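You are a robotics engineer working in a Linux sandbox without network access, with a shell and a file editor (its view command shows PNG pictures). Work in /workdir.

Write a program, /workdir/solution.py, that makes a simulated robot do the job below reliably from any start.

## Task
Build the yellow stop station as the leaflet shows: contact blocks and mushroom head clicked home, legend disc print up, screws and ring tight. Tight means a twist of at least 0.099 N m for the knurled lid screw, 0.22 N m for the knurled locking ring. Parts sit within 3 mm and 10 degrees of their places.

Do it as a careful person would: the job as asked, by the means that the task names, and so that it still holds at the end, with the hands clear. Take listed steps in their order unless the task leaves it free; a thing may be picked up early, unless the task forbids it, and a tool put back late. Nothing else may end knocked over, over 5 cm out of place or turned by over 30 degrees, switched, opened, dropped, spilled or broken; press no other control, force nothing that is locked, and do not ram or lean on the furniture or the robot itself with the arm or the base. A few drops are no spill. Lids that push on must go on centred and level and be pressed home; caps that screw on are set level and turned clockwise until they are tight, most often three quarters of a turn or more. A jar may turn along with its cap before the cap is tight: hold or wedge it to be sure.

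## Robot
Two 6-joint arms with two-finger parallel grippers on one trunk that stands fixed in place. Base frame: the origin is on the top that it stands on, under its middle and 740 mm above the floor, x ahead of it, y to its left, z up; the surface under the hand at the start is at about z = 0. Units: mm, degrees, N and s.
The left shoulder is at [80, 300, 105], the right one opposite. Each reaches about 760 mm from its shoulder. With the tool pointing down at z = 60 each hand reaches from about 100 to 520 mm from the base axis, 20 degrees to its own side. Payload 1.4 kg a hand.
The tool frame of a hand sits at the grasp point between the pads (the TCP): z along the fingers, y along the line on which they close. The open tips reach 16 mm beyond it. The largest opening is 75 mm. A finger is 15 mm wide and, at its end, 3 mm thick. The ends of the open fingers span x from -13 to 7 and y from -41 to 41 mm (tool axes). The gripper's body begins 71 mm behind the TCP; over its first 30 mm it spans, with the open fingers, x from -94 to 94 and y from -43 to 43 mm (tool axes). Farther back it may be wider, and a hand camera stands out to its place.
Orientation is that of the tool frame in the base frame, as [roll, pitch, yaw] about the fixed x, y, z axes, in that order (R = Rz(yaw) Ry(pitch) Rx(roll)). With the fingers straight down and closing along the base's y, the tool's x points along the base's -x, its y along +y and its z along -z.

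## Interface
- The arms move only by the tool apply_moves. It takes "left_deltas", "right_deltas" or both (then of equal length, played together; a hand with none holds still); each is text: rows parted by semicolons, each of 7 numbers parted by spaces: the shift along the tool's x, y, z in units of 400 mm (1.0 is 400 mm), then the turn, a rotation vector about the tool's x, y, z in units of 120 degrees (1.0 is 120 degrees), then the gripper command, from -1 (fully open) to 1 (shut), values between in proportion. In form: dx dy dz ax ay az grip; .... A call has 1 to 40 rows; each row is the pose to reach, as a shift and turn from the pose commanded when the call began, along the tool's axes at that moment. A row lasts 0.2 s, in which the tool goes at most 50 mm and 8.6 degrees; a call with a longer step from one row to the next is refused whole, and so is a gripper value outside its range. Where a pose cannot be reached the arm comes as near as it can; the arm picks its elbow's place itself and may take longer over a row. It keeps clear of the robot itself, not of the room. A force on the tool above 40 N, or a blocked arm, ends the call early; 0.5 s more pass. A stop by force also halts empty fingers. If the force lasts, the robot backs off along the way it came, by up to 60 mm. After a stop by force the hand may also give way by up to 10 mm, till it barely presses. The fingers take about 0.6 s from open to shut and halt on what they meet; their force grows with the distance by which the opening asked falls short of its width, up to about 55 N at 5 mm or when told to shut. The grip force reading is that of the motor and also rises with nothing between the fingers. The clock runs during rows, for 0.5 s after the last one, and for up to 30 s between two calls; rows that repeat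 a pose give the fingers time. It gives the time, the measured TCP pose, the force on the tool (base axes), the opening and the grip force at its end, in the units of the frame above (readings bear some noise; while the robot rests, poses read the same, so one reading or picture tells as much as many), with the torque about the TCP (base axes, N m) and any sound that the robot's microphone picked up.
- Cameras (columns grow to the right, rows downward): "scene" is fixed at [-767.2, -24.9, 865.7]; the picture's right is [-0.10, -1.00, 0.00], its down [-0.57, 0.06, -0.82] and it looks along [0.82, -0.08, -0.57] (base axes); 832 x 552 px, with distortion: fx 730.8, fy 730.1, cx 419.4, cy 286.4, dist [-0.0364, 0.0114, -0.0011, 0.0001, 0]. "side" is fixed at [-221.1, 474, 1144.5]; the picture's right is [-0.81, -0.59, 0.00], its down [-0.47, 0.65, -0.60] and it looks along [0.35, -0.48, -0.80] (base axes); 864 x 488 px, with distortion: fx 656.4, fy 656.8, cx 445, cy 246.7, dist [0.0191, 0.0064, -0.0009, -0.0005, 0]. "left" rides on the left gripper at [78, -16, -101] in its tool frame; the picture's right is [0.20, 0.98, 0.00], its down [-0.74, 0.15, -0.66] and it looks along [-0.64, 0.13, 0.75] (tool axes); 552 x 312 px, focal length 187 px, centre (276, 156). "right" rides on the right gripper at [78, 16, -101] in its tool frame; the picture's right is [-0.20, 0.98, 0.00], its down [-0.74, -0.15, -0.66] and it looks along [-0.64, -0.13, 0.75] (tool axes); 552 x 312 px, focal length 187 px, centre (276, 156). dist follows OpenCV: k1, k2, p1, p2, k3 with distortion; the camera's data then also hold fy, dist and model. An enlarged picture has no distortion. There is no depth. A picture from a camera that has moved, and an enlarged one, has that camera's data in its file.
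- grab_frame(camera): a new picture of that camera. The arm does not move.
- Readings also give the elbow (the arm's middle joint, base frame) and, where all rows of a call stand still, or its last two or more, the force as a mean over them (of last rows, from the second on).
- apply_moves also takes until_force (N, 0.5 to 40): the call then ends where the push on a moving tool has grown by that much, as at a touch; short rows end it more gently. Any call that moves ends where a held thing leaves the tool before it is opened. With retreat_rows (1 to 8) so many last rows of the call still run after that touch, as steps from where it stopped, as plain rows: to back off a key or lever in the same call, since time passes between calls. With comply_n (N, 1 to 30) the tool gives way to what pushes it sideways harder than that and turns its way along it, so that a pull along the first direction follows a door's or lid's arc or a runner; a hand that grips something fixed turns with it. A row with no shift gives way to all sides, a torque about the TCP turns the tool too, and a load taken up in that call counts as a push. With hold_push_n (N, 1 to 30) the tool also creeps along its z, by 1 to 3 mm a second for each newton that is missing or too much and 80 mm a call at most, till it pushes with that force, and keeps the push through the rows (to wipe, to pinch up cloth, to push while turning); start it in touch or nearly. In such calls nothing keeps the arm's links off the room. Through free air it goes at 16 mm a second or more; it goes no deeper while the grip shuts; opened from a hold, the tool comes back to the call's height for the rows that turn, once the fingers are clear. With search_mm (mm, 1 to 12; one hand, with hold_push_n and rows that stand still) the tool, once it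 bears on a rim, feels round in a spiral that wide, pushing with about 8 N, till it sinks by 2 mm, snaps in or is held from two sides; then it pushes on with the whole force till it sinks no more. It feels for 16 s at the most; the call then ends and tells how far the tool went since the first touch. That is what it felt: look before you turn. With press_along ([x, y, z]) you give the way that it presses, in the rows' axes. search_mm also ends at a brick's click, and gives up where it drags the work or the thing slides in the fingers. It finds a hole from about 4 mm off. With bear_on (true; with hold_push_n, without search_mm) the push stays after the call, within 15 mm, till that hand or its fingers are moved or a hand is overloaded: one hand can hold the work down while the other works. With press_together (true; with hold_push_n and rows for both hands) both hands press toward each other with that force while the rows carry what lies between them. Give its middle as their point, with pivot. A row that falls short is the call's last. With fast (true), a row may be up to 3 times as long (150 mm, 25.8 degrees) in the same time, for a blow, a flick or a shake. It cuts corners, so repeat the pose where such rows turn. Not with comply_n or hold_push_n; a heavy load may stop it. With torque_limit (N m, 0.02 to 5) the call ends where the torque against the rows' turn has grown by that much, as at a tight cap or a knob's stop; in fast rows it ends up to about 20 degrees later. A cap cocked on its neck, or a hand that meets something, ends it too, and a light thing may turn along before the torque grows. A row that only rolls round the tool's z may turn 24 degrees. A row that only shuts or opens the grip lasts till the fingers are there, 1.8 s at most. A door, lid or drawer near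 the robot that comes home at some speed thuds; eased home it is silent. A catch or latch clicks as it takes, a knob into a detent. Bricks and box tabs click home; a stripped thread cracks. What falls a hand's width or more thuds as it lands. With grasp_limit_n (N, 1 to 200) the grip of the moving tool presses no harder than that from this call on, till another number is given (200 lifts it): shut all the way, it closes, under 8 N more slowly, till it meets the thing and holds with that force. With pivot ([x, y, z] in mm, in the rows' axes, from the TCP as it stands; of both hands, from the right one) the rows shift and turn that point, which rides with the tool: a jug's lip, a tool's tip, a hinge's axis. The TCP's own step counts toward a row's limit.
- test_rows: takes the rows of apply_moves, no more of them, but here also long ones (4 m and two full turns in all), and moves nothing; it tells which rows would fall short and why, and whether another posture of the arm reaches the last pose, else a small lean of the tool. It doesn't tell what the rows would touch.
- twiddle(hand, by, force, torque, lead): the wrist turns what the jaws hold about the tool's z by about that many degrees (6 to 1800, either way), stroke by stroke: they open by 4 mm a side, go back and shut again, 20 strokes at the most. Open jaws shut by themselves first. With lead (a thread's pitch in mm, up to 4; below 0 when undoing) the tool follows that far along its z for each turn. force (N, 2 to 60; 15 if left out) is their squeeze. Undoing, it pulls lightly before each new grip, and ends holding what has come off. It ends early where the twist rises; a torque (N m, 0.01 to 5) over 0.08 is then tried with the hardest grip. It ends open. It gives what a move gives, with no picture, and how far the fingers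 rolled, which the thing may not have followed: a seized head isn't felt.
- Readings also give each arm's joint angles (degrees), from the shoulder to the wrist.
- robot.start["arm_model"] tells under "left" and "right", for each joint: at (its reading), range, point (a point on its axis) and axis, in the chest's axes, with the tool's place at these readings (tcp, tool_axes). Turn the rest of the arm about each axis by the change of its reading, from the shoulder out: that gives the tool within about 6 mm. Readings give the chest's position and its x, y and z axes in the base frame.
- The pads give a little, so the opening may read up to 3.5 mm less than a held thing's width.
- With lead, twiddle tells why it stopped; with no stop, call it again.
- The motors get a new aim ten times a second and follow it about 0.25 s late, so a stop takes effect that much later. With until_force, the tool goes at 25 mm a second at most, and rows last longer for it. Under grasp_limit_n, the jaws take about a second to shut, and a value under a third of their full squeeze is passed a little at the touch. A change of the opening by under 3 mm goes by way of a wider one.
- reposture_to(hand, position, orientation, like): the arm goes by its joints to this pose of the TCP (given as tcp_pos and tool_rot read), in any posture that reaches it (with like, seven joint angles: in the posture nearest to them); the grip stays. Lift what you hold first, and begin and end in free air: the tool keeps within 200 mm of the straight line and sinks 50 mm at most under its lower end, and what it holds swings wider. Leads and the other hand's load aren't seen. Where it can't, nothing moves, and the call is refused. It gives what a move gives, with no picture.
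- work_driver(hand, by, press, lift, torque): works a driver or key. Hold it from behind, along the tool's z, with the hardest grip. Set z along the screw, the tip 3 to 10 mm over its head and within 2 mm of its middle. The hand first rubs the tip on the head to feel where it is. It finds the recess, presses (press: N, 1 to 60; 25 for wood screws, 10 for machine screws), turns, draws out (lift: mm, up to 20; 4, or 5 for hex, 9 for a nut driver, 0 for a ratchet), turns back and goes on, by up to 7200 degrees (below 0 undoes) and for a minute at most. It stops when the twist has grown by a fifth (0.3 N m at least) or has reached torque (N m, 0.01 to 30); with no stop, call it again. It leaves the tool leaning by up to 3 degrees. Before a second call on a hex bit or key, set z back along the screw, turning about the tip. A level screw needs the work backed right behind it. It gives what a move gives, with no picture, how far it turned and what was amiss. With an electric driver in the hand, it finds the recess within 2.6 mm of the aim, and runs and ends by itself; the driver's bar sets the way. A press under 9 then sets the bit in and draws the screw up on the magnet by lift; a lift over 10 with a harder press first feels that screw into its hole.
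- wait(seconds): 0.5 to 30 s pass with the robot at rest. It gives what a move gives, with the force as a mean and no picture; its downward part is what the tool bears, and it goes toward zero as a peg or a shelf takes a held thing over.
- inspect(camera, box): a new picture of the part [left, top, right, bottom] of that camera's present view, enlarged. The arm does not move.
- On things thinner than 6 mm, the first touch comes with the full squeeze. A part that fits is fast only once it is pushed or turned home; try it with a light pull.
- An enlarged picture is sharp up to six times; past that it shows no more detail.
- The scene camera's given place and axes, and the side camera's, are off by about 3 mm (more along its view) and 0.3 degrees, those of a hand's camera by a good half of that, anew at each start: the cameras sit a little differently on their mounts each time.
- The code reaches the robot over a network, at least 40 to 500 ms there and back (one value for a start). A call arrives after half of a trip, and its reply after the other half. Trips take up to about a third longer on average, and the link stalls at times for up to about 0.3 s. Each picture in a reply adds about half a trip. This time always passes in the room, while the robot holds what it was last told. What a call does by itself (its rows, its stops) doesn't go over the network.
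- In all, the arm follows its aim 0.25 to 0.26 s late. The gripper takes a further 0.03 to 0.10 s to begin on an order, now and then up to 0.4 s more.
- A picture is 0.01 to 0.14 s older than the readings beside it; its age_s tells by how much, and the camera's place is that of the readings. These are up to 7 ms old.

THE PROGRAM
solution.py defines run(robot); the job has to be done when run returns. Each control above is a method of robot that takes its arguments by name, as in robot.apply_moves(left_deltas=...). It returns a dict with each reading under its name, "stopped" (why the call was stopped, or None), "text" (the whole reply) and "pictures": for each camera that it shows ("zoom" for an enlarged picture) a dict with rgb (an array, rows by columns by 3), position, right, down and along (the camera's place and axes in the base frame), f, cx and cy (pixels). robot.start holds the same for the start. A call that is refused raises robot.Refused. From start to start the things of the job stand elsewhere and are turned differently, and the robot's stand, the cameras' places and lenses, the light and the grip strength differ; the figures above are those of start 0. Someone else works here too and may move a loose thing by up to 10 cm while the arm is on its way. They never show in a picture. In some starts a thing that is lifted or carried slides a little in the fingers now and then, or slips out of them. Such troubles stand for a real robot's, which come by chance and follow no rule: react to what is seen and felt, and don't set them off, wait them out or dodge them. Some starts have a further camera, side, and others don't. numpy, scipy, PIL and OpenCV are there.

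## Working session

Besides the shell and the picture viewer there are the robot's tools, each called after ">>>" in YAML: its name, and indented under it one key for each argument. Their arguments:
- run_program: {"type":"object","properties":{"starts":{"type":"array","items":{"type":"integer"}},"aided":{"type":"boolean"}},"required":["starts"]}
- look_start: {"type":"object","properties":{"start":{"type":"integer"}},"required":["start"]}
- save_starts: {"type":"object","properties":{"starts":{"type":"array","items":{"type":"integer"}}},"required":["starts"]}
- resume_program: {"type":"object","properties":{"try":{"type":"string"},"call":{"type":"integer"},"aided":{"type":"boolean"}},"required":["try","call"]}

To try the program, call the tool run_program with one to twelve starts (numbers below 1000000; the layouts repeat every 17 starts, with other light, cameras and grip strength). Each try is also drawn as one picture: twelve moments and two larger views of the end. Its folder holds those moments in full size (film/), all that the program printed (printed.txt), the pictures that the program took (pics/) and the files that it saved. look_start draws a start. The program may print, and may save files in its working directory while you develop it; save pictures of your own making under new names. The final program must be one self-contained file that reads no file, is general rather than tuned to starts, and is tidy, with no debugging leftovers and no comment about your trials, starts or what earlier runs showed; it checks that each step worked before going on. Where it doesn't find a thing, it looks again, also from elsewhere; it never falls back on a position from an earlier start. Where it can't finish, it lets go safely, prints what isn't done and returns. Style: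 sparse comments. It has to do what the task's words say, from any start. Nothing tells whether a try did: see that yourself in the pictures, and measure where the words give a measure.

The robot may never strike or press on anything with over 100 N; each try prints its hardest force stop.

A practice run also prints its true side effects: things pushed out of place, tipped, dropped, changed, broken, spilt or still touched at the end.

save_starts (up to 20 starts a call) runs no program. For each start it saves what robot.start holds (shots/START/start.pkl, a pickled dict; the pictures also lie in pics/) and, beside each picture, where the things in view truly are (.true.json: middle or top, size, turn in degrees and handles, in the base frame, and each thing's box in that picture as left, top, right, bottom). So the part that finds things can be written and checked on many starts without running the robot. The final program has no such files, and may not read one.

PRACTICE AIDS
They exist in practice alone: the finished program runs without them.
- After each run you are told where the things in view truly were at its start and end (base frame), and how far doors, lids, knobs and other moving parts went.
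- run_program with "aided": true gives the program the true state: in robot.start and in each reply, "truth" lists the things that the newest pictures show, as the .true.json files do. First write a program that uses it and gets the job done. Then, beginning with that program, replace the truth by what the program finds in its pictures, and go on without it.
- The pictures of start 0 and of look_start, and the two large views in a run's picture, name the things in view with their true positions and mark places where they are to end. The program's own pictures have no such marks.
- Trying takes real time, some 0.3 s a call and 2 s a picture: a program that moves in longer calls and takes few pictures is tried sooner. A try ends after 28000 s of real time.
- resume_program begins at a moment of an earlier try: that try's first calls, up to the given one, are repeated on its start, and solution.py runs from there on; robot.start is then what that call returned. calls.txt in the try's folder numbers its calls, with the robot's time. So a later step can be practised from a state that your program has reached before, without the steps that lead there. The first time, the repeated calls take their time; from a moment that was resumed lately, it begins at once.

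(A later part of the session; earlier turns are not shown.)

>>> run_program:
  starts: [1]
  aided: true

```text
start 1: the program ran to its end; ended at 2 s after 9 calls; force stops 0; side effects: none; picture: runs/002_start1/film.png
truly, at the start (base frame, mm): stop station base middle [392.0, -185.0, 24.0], turned -45.0 degrees; cable grommet middle [581.0, -196.0, 10.0], turned 150.0 degrees; cable grommet middle [208.0, -38.0, 10.0], turned 84.0 degrees; stop station lid middle [525.0, -410.0, 30.0], turned -124.0 degrees; legend disc middle [599.0, -309.0, 31.0], turned -46.0 degrees; contact block middle [513.0, -127.0, 22.0], turned -154.0 degrees; contact block middle [324.0, -86.0, 22.0], turned -11.0 degrees; contact block middle [281.0, -386.0, 22.0], turned -140.0 degrees; knurled lid screw middle [442.0, -325.0, 8.0], turned -145.0 degrees; knurled locking ring middle [234.0, -251.0, 5.0], turned -129.0 degrees; mushroom head middle [138.0, -163.0, 11.0], turned 139.0 degrees; screw holder middle [568.0, -277.0, 18.0], turned -46.0 degrees; stop station leaflet middle [546.0, 38.0, 133.0], turned -45.0 degrees
truly, at the end (base frame, mm): stop station base middle [392.0, -185.0, 24.0], turned -45.0 degrees; cable grommet middle [581.0, -196.0, 10.0], turned 150.0 degrees; cable grommet middle [208.0, -38.0, 10.0], turned 84.0 degrees; stop station lid middle [525.0, -410.0, 30.0], turned -124.0 degrees; legend disc middle [599.0, -309.0, 31.0], turned -46.0 degrees; contact block middle [513.0, -127.0, 22.0], turned -154.0 degrees; contact block middle [324.0, -86.0, 22.0], turned -11.0 degrees; contact block middle [281.0, -386.0, 22.0], turned -140.0 degrees; knurled lid screw middle [442.0, -325.0, 8.0], turned -145.0 degrees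; knurled locking ring middle [234.0, -251.0, 5.0], turned -129.0 degrees; mushroom head middle [138.0, -163.0, 11.0], turned 139.0 degrees; screw holder middle [568.0, -277.0, 18.0], turned -46.0 degrees; stop station leaflet middle [546.0, 38.0, 133.0], turned -45.0 degrees
277.0, 18.0], 'size': [160.0, 40.0, 35.0], 'yaw': -46.0, 'tilt': 0, 'foot_top_z': [0.0, 35.0]}, {'name': 'stop station leaflet', 'centre': [546.0, 38.0, 133.0], 'size': [420.0, 193.0, 265.0], 'yaw': -45.0, 'tilt': 0, 'foot_top_z': [0.0, 265.0]}]
1.68 times; it has an f, cx and cy of its own
dict_keys(['stopped', 'text', '1.68 times; it has an f, cx and cy of its own', 'truth', 'pictures'])
{'position': array([-303.6,  125.9,  756.5]), 'right': array([-0.3302, -0.9439,  0.    ]), 'down': array([-0.6198,  0.2169, -0.7542]), 'along': array([ 0.7119, -0.2491, -0.6567]), 'f': 1146.3, 'cx': 660.3, 'cy': 340.8, 'age_s': 0.044, 'rgb': (550, 832, 3)}
[{'name': 'stop station base', 'centre': [392.0, -185.0, 24.0], 'size': [140.0, 120.0, 48.0], 'yaw': -45.0, 'tilt': 0, 'foot_top_z': [0.0, 48.0]}, {'name': 'cable grommet', 'centre': [581.0, -196.0, 10.0], 'size': [15.0, 21.0, 20.0], 'yaw': 150.0, 'tilt': 0, 'foot_top_z': [0.0, 20.0]}, {'name': 'cable grommet', 'centre': [208.0, -38.0, 10.0], 'size': [15.0, 21.0, 20.0], 'yaw': 84.0, 'tilt': 0, 'foot_top_z': [0.0, 20.0]}, {'name': 'stop station lid', 'centre': [525.0, -410.0, 30.0], 'size': [74.0, 72.0, 60.0], 'yaw': -124.0, 'tilt': 0, 'foot_top_z': [0.0, 60.0]}, {'name': 'legend disc', 'centre': [599.0, -309.0, 31.0], 'size': [57.0, 57.0, 2.0], 'yaw': -46.0, 'tilt': 0, 'foot_top_z': [30.0, 32.0]}, {'name': 'contact block', 'centre': [513.0, -127.0, 22.0], 'size': [12.0, 34.0, 44.0], 'yaw': -154.0, 'tilt': 0, 'foot_top_z': [0.0, 44.0]}, {'name': 'contact block',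 'centre': [324.0, -86.0, 22.0], 'size': [12.0, 34.0, 44.0], 'yaw': -11.0, 'tilt': 0, 'foot_top_z': [0.0, 44.0]}, {'name': 'contact block', 'centre': [281.0, -386.0, 22.0], 'size': [12.0, 34.0, 44.0], 'yaw': -140.0, 'tilt': 0, 'foot_top_z': [0.0, 44.0]}, {'name': 'knurled lid screw', 'centre': [442.0, -325.0, 8.0], 'size': [16.0, 16.0, 48.0], 'yaw': -145.0, 'tilt': 90, 'foot_top_z': [0.0, 16.0]}, {'name': 'knurled locking ring', 'centre': [234.0, -251.0, 5.0], 'size': [31.0, 31.0, 10.0], 'yaw': -129.0, 'tilt': 0, 'foot_top_z': [0.0, 10.0]}, {'name': 'mushroom head', 'centre': [138.0, -163.0, 11.0], 'size': [39.0, 39.0, 21.0], 'yaw': 139.0, 'tilt': 0, 'foot_top_z': [0.0, 21.0]}, {'name': 'screw holder', 'centre': [568.0, -277.0, 18.0], 'size': [160.0, 40.0, 35.0], 'yaw': -46.0, 'tilt': 0, 'foot_top_z': [0.0, 35.0]}, {'name': 'stop station leaflet', 'centre': [546.0, 38.0, 133.0], 'size': [420.0, 193.0, 265.0], 'yaw': -45.0, 'tilt': 0, 'foot_top_z': [0.0, 265.0]}]
```

View /tmp/m0.png

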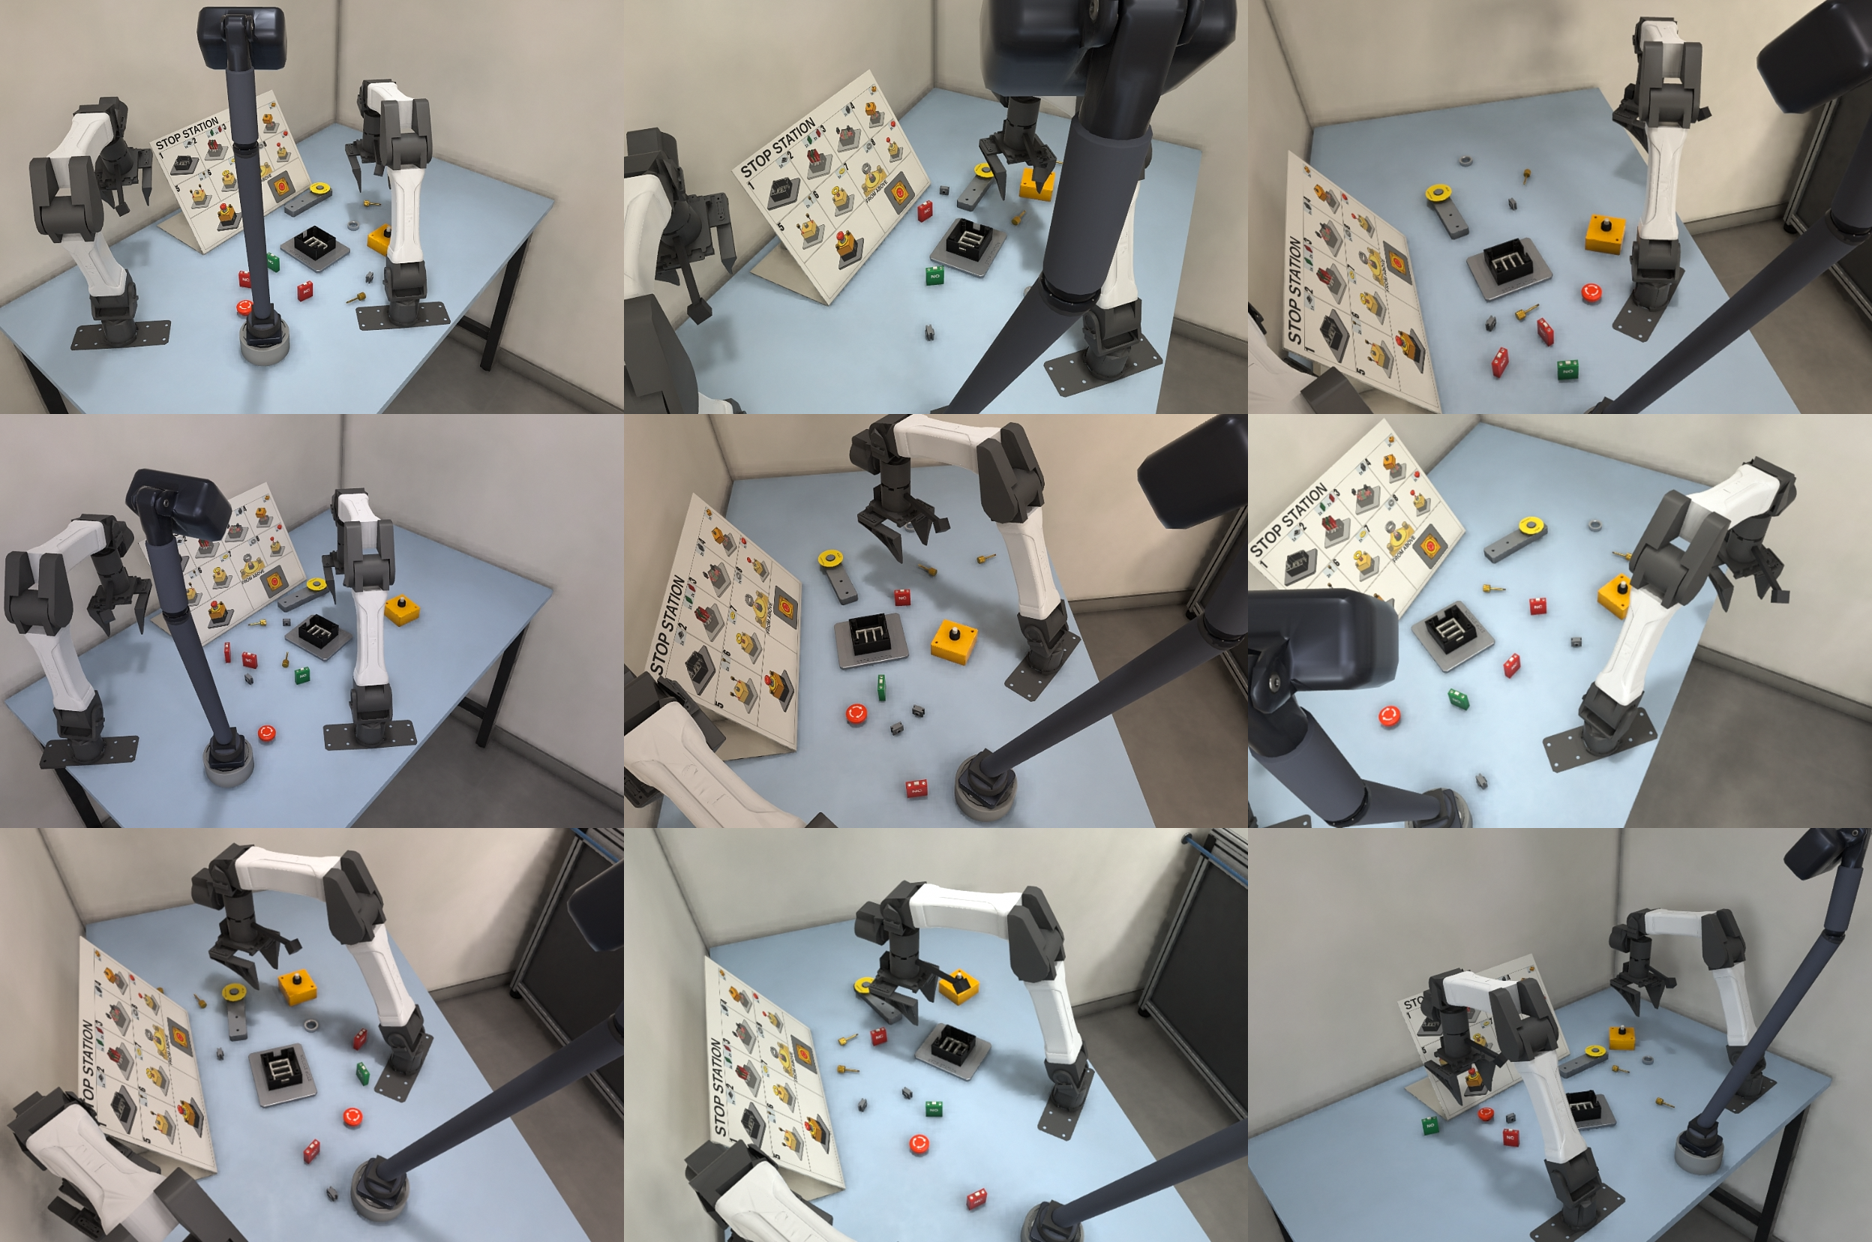

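View /tmp/m1.png

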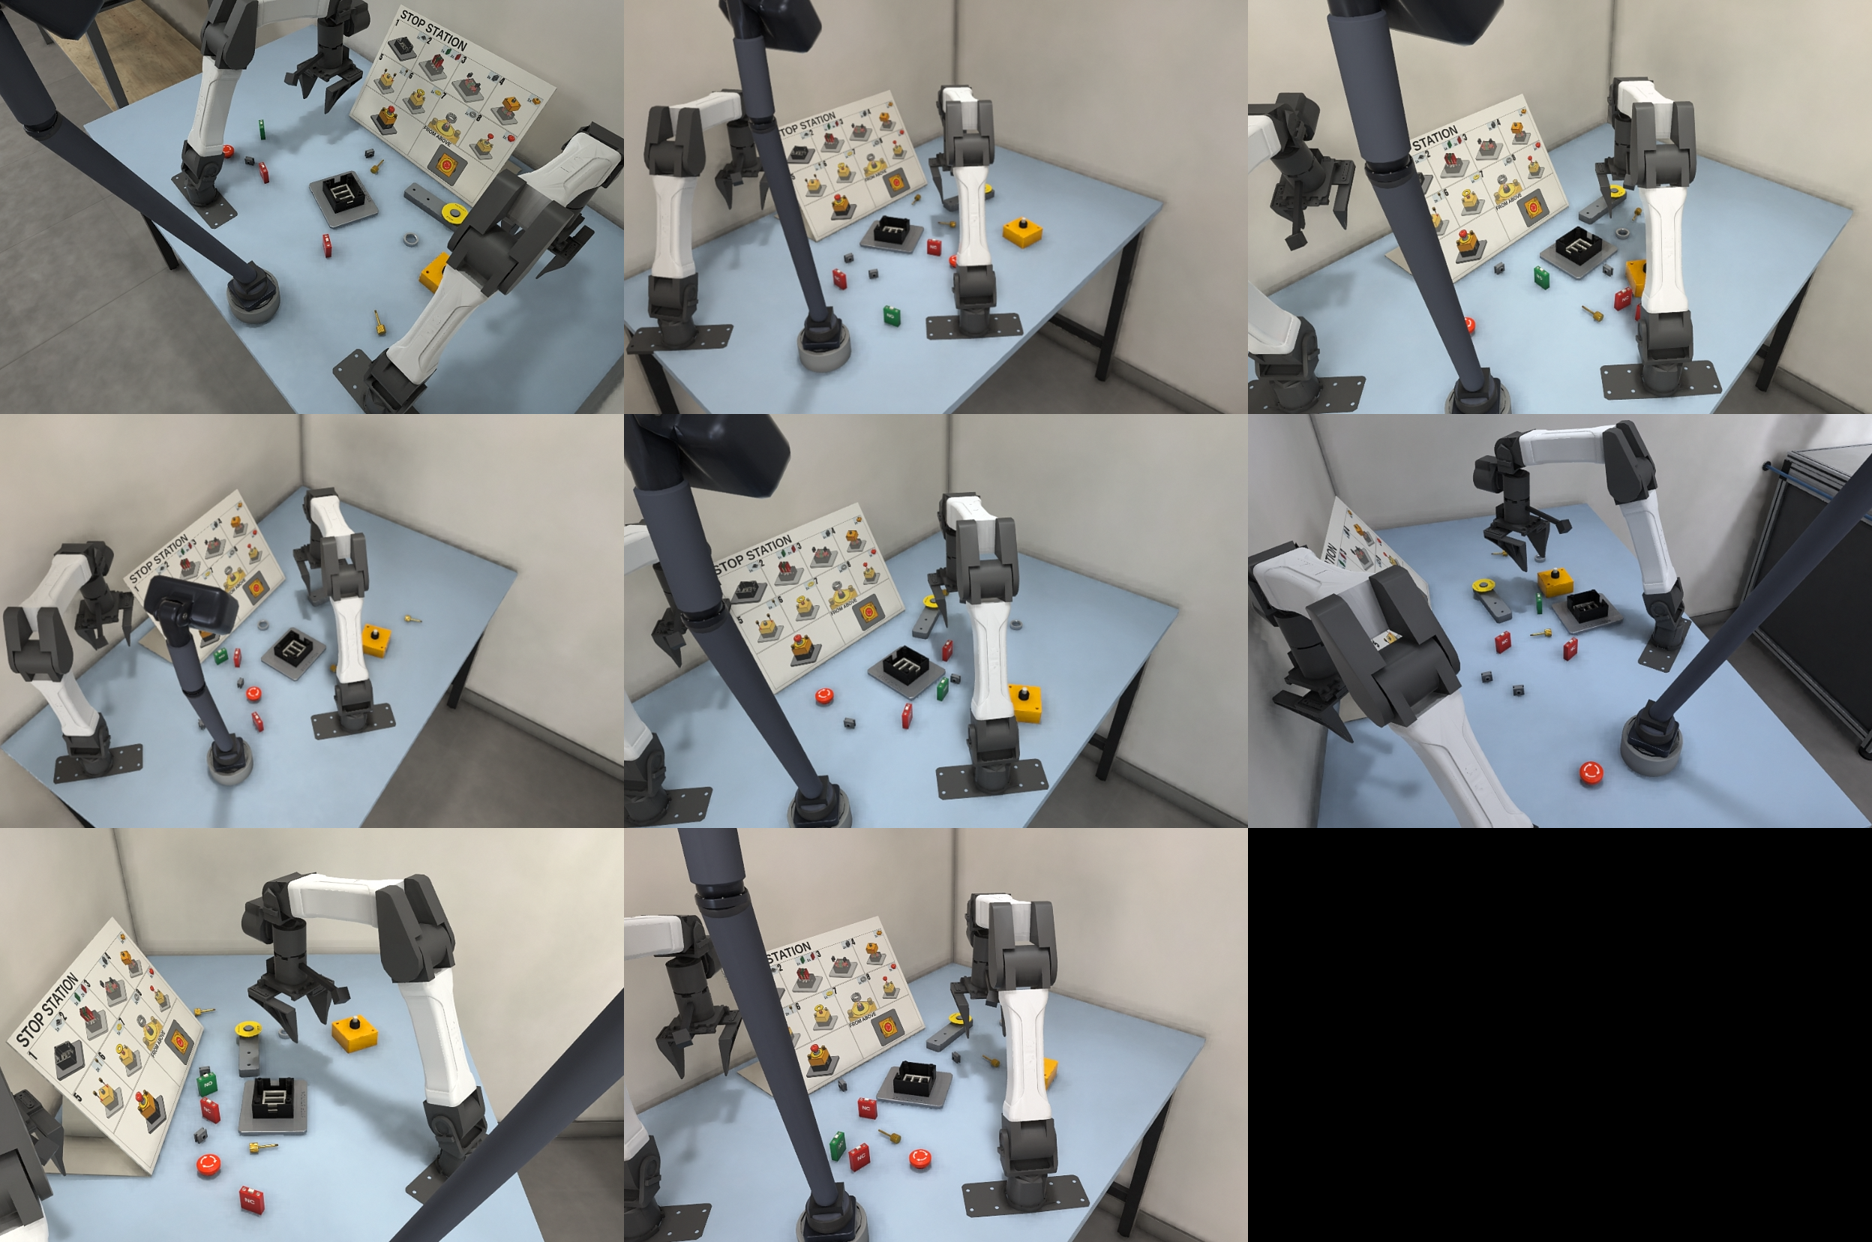

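```bash
cd /workdir; ls -R runs/002_start1; cat runs/002_start1/calls.txt; head -c 1500 runs/002_start1/printed.txt
```

```text
runs/002_start1:
calls.txt
film
film.png
pics
printed.txt
solution.py

runs/002_start1/film:
00_0s.png
01_0s.png
02_0s.png
03_0s.png
04_0s.png
05_0s.png
06_2s.png
07_2s.png
08_2s.png
09_2s.png
10_2s.png
11_2s.png

runs/002_start1/pics:
000_left.json
000_left.png
000_right.json
000_right.png
000_scene.json
000_scene.png
000_side.json
000_side.png
001_zoom.json
001_zoom.png
002_zoom.json
002_zoom.png
003_zoom.json
003_zoom.png
004_zoom.json
004_zoom.png
005_zoom.json
005_zoom.png
006_zoom.json
006_zoom.png
007_zoom.json
007_zoom.png
008_zoom.json
008_zoom.png
009_zoom.json
009_zoom.png
1 0.2 s inspect
2 0.4 s inspect
3 0.6 s inspect
4 0.8 s inspect
5 1.1 s inspect
6 1.3 s inspect
7 1.5 s inspect
8 1.8 s inspect
9 2.0 s inspect
dict_keys(['stopped', 'text', 'clock', 'left_tcp_pos', 'left_tool_rot', 'left_contact_force', 'left_ft_torque', 'left_finger_gap', 'left_grasp_force', 'left_joint angles', 'left_elbow', 'right_tcp_pos', 'right_tool_rot', 'right_contact_force', 'right_ft_torque', 'right_finger_gap', 'right_grasp_force', 'right_joint angles', 'right_elbow', 'chest position', 'chest axes', 'truth', 'pictures', 'arm_model'])
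[{'name': 'stop station base', 'centre': [392.0, -185.0, 24.0], 'size': [140.0, 120.0, 48.0], 'yaw': -45.0, 'tilt': 0, 'foot_top_z': [0.0, 48.0]}, {'name': 'cable grommet', 'centre': [581.0, -196.0, 10.0], 'size': [15.0, 21.0, 20.0], 'yaw': 150.0, 'tilt': 0, 'foot_top_z': [0.0, 20.0]}, {'name': 'cable grommet', 'centre': [208.0, -38.0, 10.0], 'size': [15.0, 21.0, 20.0], 'yaw': 84.0, 'tilt': 0, 'foot_top_z': [0.0, 20.0]}, {'name': 'stop station lid', 'centre': [525.0, -410.0, 30.0], 'size': [74.0, 72.0, 60.0], 'yaw': -124.0, 'tilt': 0, 'foot_top_z': [0.0, 60.0]}, {'name': 'legend disc', 'centre': [599.0, -309.0, 31.0], 'size': [57.0, 57.0, 2.0], 'yaw': -46.0, 'tilt': 0, 'foot_top_z': [30.0, 32.0]}, {'name': 'contact block', 'centre': [513.0, -127.0, 22.0], 'size': [12.0, 34.0, 44.0], 'yaw': -154.0, 'tilt': 0, 'foot_top_z': [0.0, 44.0]}, {'name': 'contact block', 'centre': [324.0, -86.0, 22.0], 'size': [12.0, 34.0, 44.0], 'yaw': -11.0, 'tilt': 0, 'foot_top_z': [0.0, 44.0]}, {'name': 'contact block', 'centre': [281.0, -386.0, 22.0], 'size': [12.0, 34.0, 44.0], 'yaw': -140.0, 'ti
```

```bash
cd /workdir; cat > mont.py <<'EOF'
import sys
from PIL import Image
def mont(files,out,cols=2,scale=1.0):
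    ims=[Image.open(f).convert('RGB') for f in files]
    ims=[i.resize((int(i.width*scale),int(i.height*scale)),Image.LANCZOS) for i in ims]
    w=max(i.width for i in ims);h=max(i.height for i in ims)
    W=Image.new('RGB',(w*cols,h*((len(ims)+cols-1)//cols)))
    for k,im in enumerate(ims): W.paste(im,(w*(k%cols),h*(k//cols)))
    W.save(out)
if __name__=='__main__':
    mont(sys.argv[4:],sys.argv[1],int(sys.argv[2]),float(sys.argv[3]))
EOF
P=runs/002_start1/pics; python3 mont.py /tmp/a.png 2 1 $P/00[2345]_zoom.png;  python3 mont.py /tmp/b.png 2 1 $P/00[6789]_zoom.png; cat $P/00[89]_zoom.json
```

```text
{"position": [323.6, -280.8, 228.3], "right": [0.1983, 0.9801, 0.002], "down": [0.7566, -0.1543, 0.6355], "along": [0.6231, -0.1246, -0.7721], "f": 187.3, "cx": 276.0, "cy": 156.0, "age_s": 0.042}{"position": [323.6, -280.8, 228.3], "right": [0.1983, 0.9801, 0.002], "down": [0.7566, -0.1543, 0.6355], "along": [0.6231, -0.1246, -0.7721], "f": 1124.0, "cx": 276.0, "cy": 276.0, "age_s": 0.019}
```

View /tmp/a.png

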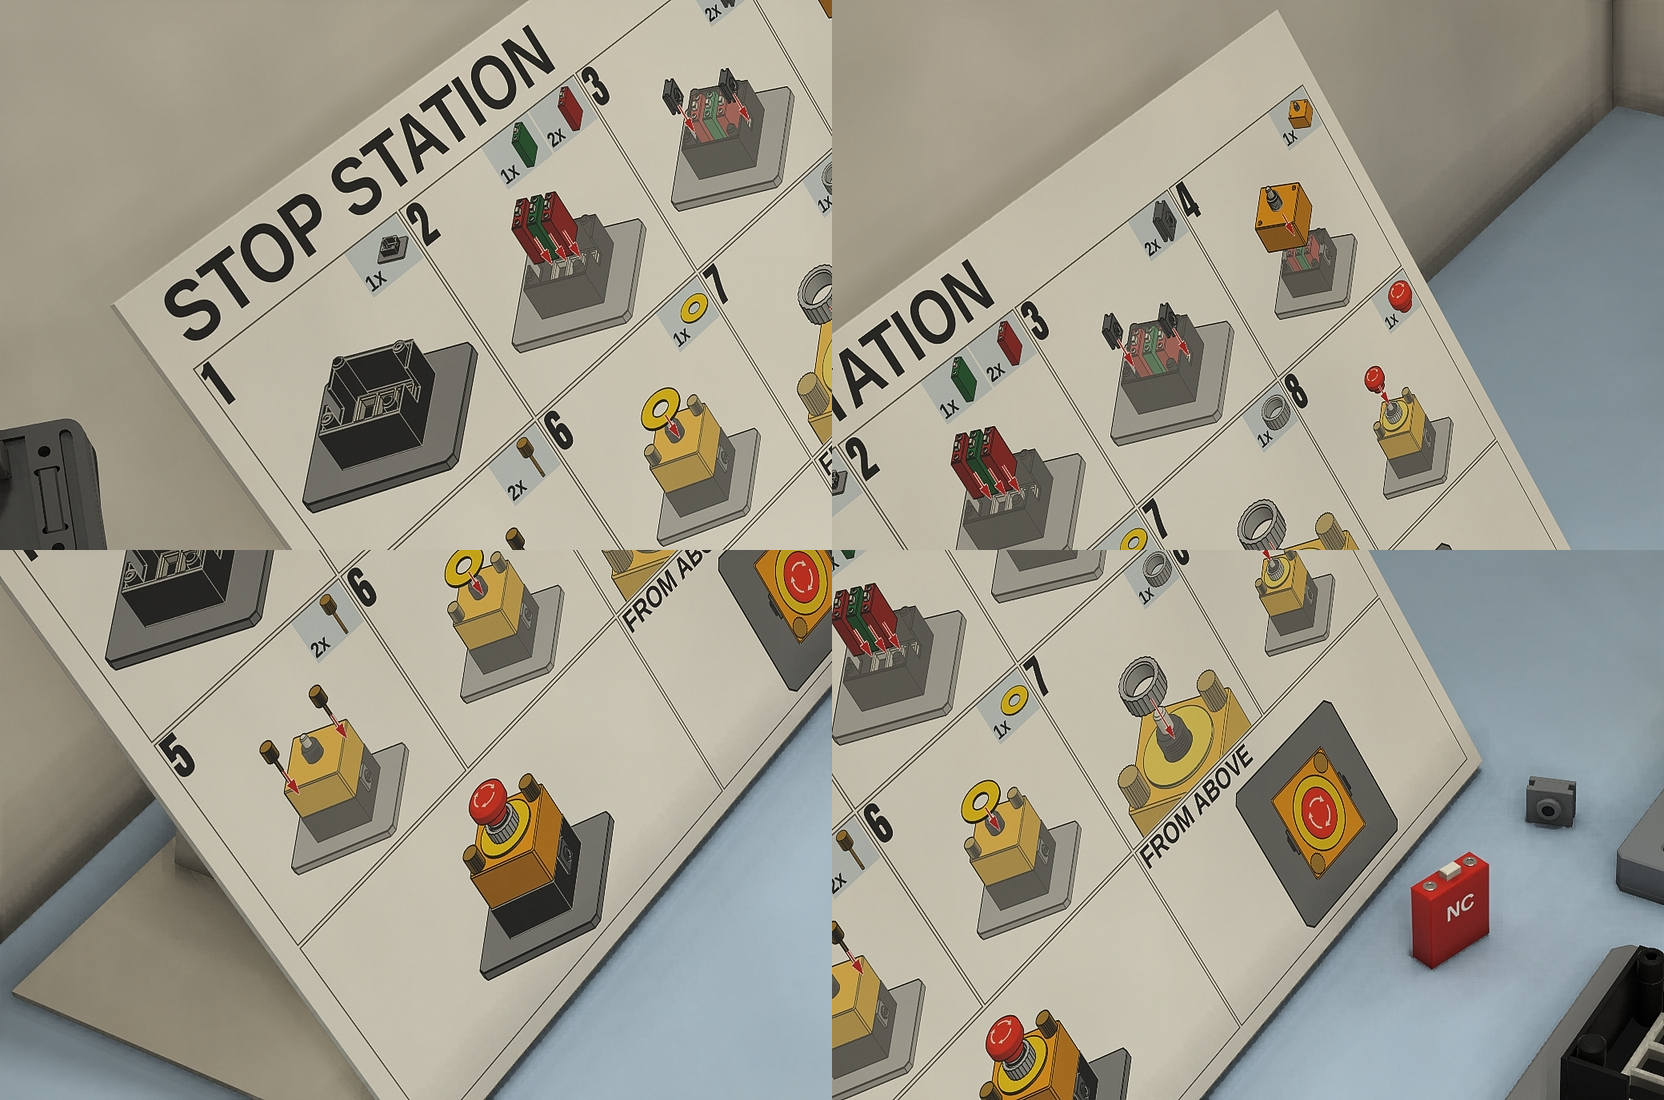

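View /tmp/b.png

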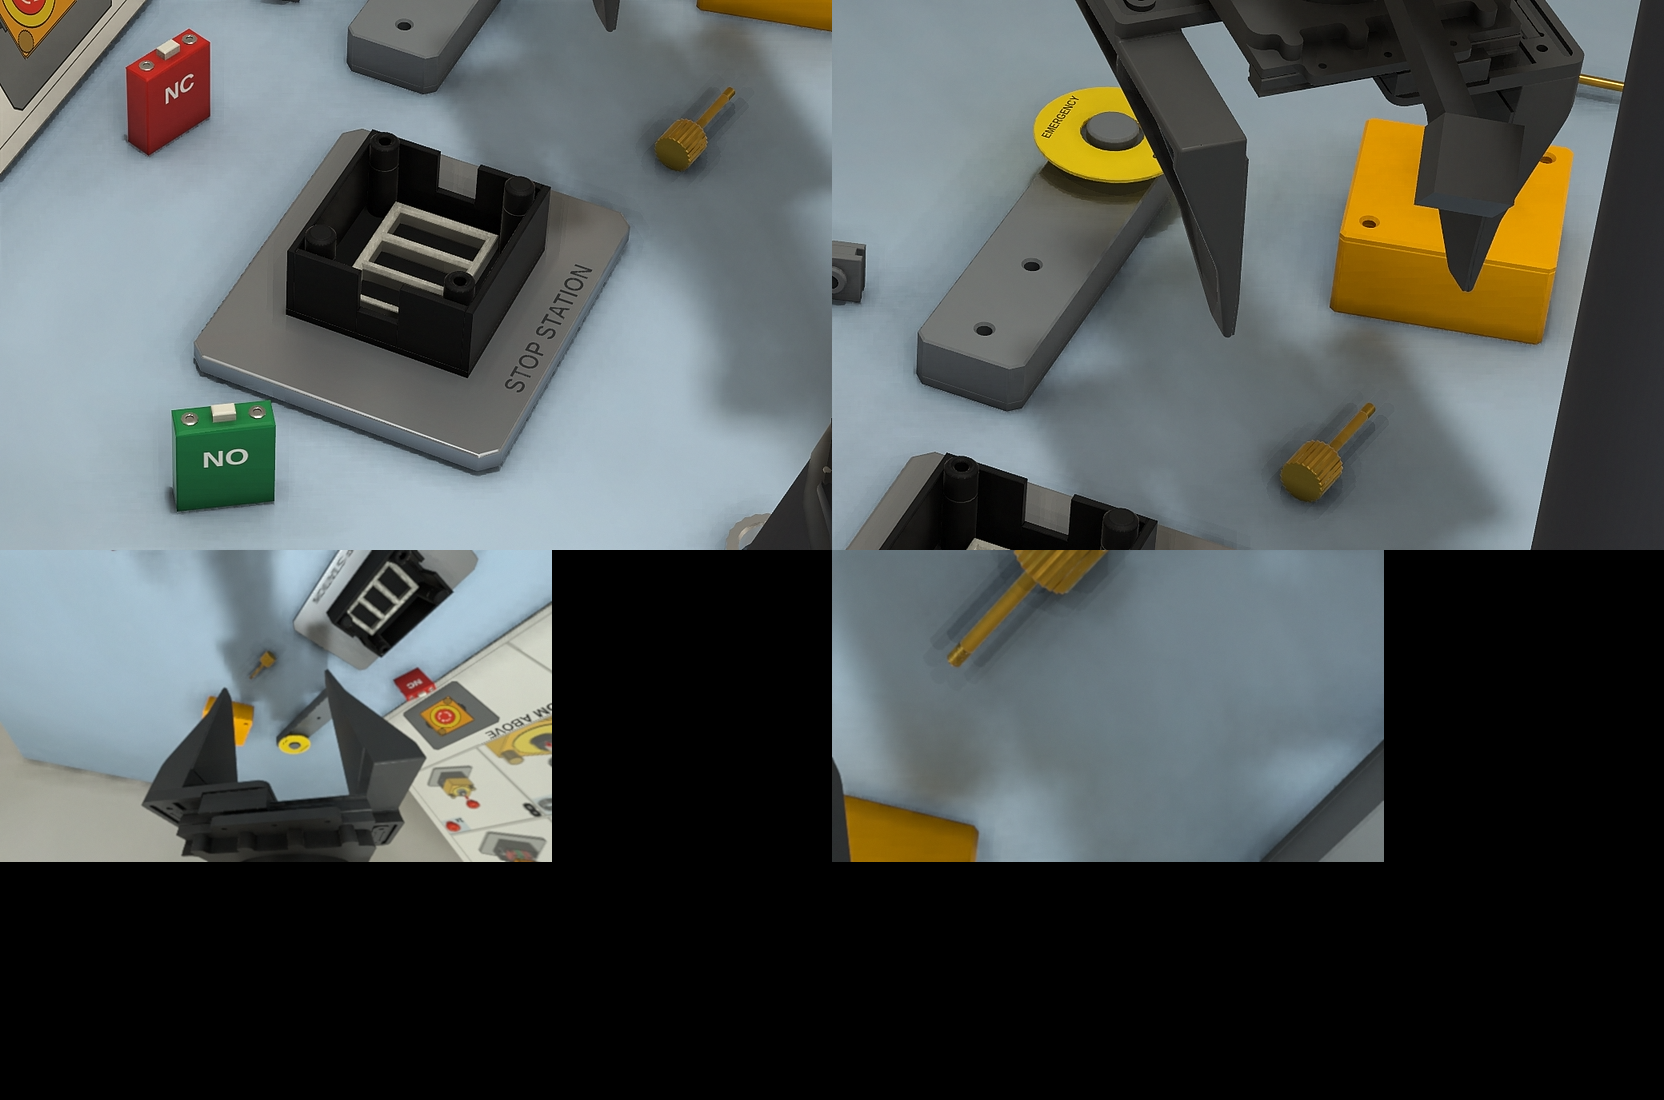

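View /workdir/runs/002_start1/film.png

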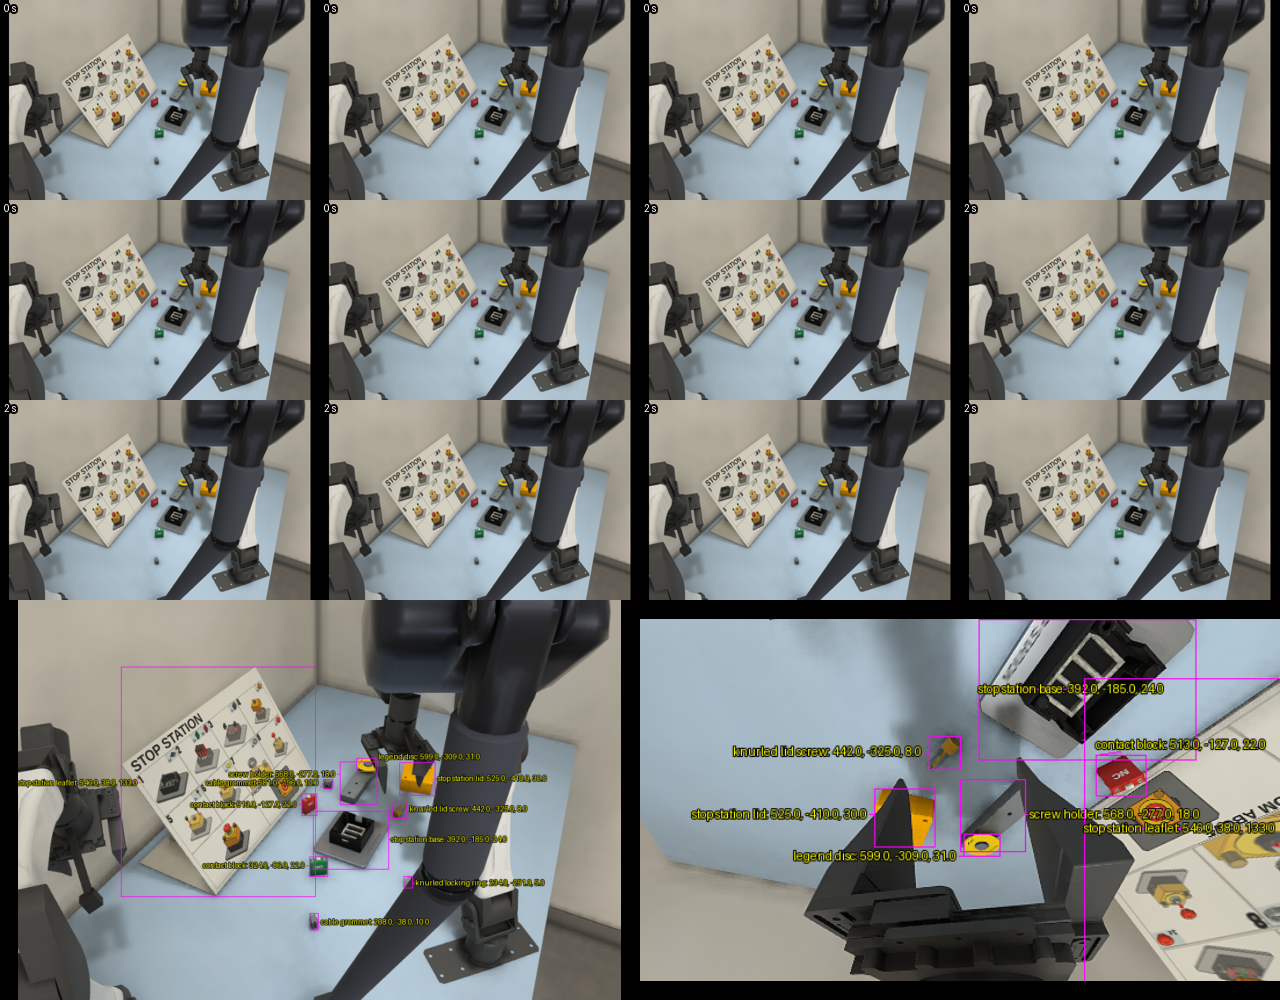

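```bash
cd /workdir
cat > solution.py <<'EOF'
import numpy as np, time, os, pickle
from scipy.spatial.transform import Rotation as Ro
def pose(r,h):
    return np.array(r[h+'_tcp_pos'],float), Ro.from_euler('xyz',r[h+'_tool_rot'],degrees=True).as_matrix()
class A:
    def __init__(s,robot,h):
        s.robot=robot;s.h=h;s.r=robot.start
        s.p,s.R=pose(s.r,h); s.g=-1
    def go(s,p,R=None,step=30,hold=1,**kw):
        R=s.R if R is None else R
        d=s.R.T@(np.array(p,float)-s.p); w=Ro.from_matrix(s.R.T@R).as_rotvec(degrees=True)
        n=int(max(1,np.ceil(np.linalg.norm(d)/step),np.ceil(np.linalg.norm(w)/8)))
        rows=[np.r_[d/400*k/n,w/120*k/n,s.g] for k in list(range(1,n+1))+[n]*hold]
        t=time.time()
        s.r=s.robot.apply_moves(**{s.h+'_deltas':';'.join(' '.join('%.6f'%v for v in x) for x in rows)},**kw)
        s.p,s.R=np.array(p,float),R
        q,Q=pose(s.r,s.h)
        print('go',np.round(s.p,1),'err',np.round(q-s.p,1),np.round(Ro.from_matrix(Q@s.R.T).as_rotvec(degrees=True),1),'F',s.r[s.h+'_contact_force'],'j',s.r[s.h+'_joint angles'],'t',s.r['clock'],'real %.2f'%(time.time()-t),s.r['stopped'],list(s.r.get('pictures',{})))
        return s.r
def down(yaw,pitch=0): return Ro.from_euler('xyz',[180,pitch,180+yaw],degrees=True).as_matrix()
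def run(robot):
    print(os.getcwd(),os.cpu_count(),[m for m in dir(robot) if not m.startswith('__')])
    a=A(robot,'right')
    r=a.go(a.p+[0,0,30]); print(r['text']); print(r.keys())
    a.go([390,-190,130],down(0))
    for d in ([1,0,0],)*6+([-1,0,0],)*8+([0,1,0],)*6+([0,-1,0],)*8+([0,0,-1],)*6+([0,0,1],)*8:
        a.go(a.p+d)
    r=robot.wait(seconds=2); print(r['text'])
    t=time.time(); r=robot.grab_frame(camera='right'); print(time.time()-t, r['text'])
    t=time.time(); r=robot.inspect(camera='right',box=[200,40,384,144]); print(time.time()-t, r['text'])
    r=robot.test_rows(right_deltas='-0.9 0 0 0 0 0 -1'); print(r)
EOF
```

```text
(no output)
```

>>> run_program:
  starts: [1]
  aided: true

```text
start 1: the program ran to its end; ended at 51 s after 48 calls; force stops 0; side effects: none; picture: runs/003_start1/film.png
truly, at the start (base frame, mm): stop station base middle [392.0, -185.0, 24.0], turned -45.0 degrees; cable grommet middle [581.0, -196.0, 10.0], turned 150.0 degrees; cable grommet middle [208.0, -38.0, 10.0], turned 84.0 degrees; stop station lid middle [525.0, -410.0, 30.0], turned -124.0 degrees; legend disc middle [599.0, -309.0, 31.0], turned -46.0 degrees; contact block middle [513.0, -127.0, 22.0], turned -154.0 degrees; contact block middle [324.0, -86.0, 22.0], turned -11.0 degrees; contact block middle [281.0, -386.0, 22.0], turned -140.0 degrees; knurled lid screw middle [442.0, -325.0, 8.0], turned -145.0 degrees; knurled locking ring middle [234.0, -251.0, 5.0], turned -129.0 degrees; mushroom head middle [138.0, -163.0, 11.0], turned 139.0 degrees; screw holder middle [568.0, -277.0, 18.0], turned -46.0 degrees; stop station leaflet middle [546.0, 38.0, 133.0], turned -45.0 degrees
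truly, at the end (base frame, mm): stop station base middle [392.0, -185.0, 24.0], turned -45.0 degrees; cable grommet middle [581.0, -196.0, 10.0], turned 150.0 degrees; cable grommet middle [208.0, -38.0, 10.0], turned 84.0 degrees; stop station lid middle [525.0, -410.0, 30.0], turned -124.0 degrees; legend disc middle [599.0, -309.0, 31.0], turned -46.0 degrees; contact block middle [513.0, -127.0, 22.0], turned -154.0 degrees; contact block middle [324.0, -86.0, 22.0], turned -11.0 degrees; contact block middle [281.0, -386.0, 22.0], turned -140.0 degrees; knurled lid screw middle [604.0, -508.0, 8.0], turned 141.0 degrees; knurled lid screw middle [442.0, -325.0, 8.0], turned -145.0 degrees; knurled locking ring middle [234.0, -251.0, 5.0], turned -129.0 degrees; mushroom head middle [138.0, -163.0, 11.0], turned 139.0 degrees; screw holder middle [568.0, -277.0, 18.0], turned -46.0 degrees; stop station leaflet middle [546.0, 38.0, 133.0], turned -45.0 degrees
0, 0.0, 1.0]]
0.5810389518737793 taken
0.5264377593994141 3.00 times; it has an f, cx and cy of its own
{'stopped': None, 'text': 'right hand would fall short: row 1 (row 1: joint 4 at its end (1 is at the shoulder); short by 310.0 mm and 0.0 degrees; no clear posture reaches the last pose from here)', 'right hand would fall short': 'row 1 (row 1: joint 4 at its end (1 is at the shoulder); short by 310.0 mm and 0.0 degrees; no clear posture reaches the last pose from here)', 'truth': [{'name': 'stop station base', 'centre': [392.0, -185.0, 24.0], 'size': [140.0, 120.0, 48.0], 'yaw': -45.0, 'tilt': 0, 'foot_top_z': [0.0, 48.0]}, {'name': 'cable grommet', 'centre': [581.0, -196.0, 10.0], 'size': [15.0, 21.0, 20.0], 'yaw': 150.0, 'tilt': 0, 'foot_top_z': [0.0, 20.0]}, {'name': 'cable grommet', 'centre': [208.0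, -38.0, 10.0], 'size': [15.0, 21.0, 20.0], 'yaw': 84.0, 'tilt': 0, 'foot_top_z': [0.0, 20.0]}, {'name': 'stop station lid', 'centre': [525.0, -410.0, 30.0], 'size': [74.0, 72.0, 60.0], 'yaw': -124.0, 'tilt': 0, 'foot_top_z': [0.0, 60.0]}, {'name': 'legend disc', 'centre': [599.0, -309.0, 31.0], 'size': [57.0, 57.0, 2.0], 'yaw': -46.0, 'tilt': 0, 'foot_top_z': [30.0, 32.0]}, {'name': 'contact block', 'centre': [513.0, -127.0, 22.0], 'size': [12.0, 34.0, 44.0], 'yaw': -154.0, 'tilt': 0, 'foot_top_z': [0.0, 44.0]}, {'name': 'contact block', 'centre': [324.0, -86.0, 22.0], 'size': [12.0, 34.0, 44.0], 'yaw': -11.0, 'tilt': 0, 'foot_top_z': [0.0, 44.0]}, {'name': 'contact block', 'centre': [281.0, -386.0, 22.0], 'size': [12.0, 34.0, 44.0], 'yaw': -140.0, 'tilt': 0, 'foot_top_z': [0.0, 44.0]}, {'name': 'knurled lid screw', 'centre': [604.0, -508.0, 8.0], 'size': [16.0, 16.0, 48.0], 'yaw': 141.0, 'tilt': 90, 'foot_top_z': [0.0, 16.0]}, {'name': 'knurled lid screw', 'centre': [442.0, -325.0, 8.0], 'size': [16.0, 16.0, 48.0], 'yaw': -145.0, 'tilt': 90, 'foot_top_z': [0.0, 16.0]}, {'name': 'knurled locking ring', 'centre': [234.0, -251.0, 5.0], 'size': [31.0, 31.0, 10.0], 'yaw': -129.0, 'tilt': 0, 'foot_top_z': [0.0, 10.0]}, {'name': 'mushroom head', 'centre': [138.0, -163.0, 11.0], 'size': [39.0, 39.0, 21.0], 'yaw': 139.0, 'tilt': 0, 'foot_top_z': [0.0, 21.0]}, {'name': 'screw holder', 'centre': [568.0, -277.0, 18.0], 'size': [160.0, 40.0, 35.0], 'yaw': -46.0, 'tilt': 0, 'foot_top_z': [0.0, 35.0]}, {'name': 'stop station leaflet', 'centre': [546.0, 38.0, 133.0], 'size': [420.0, 193.0, 265.0], 'yaw': -45.0, 'tilt': 0, 'foot_top_z': [0.0, 265.0]}], 'pictures': {}}
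```

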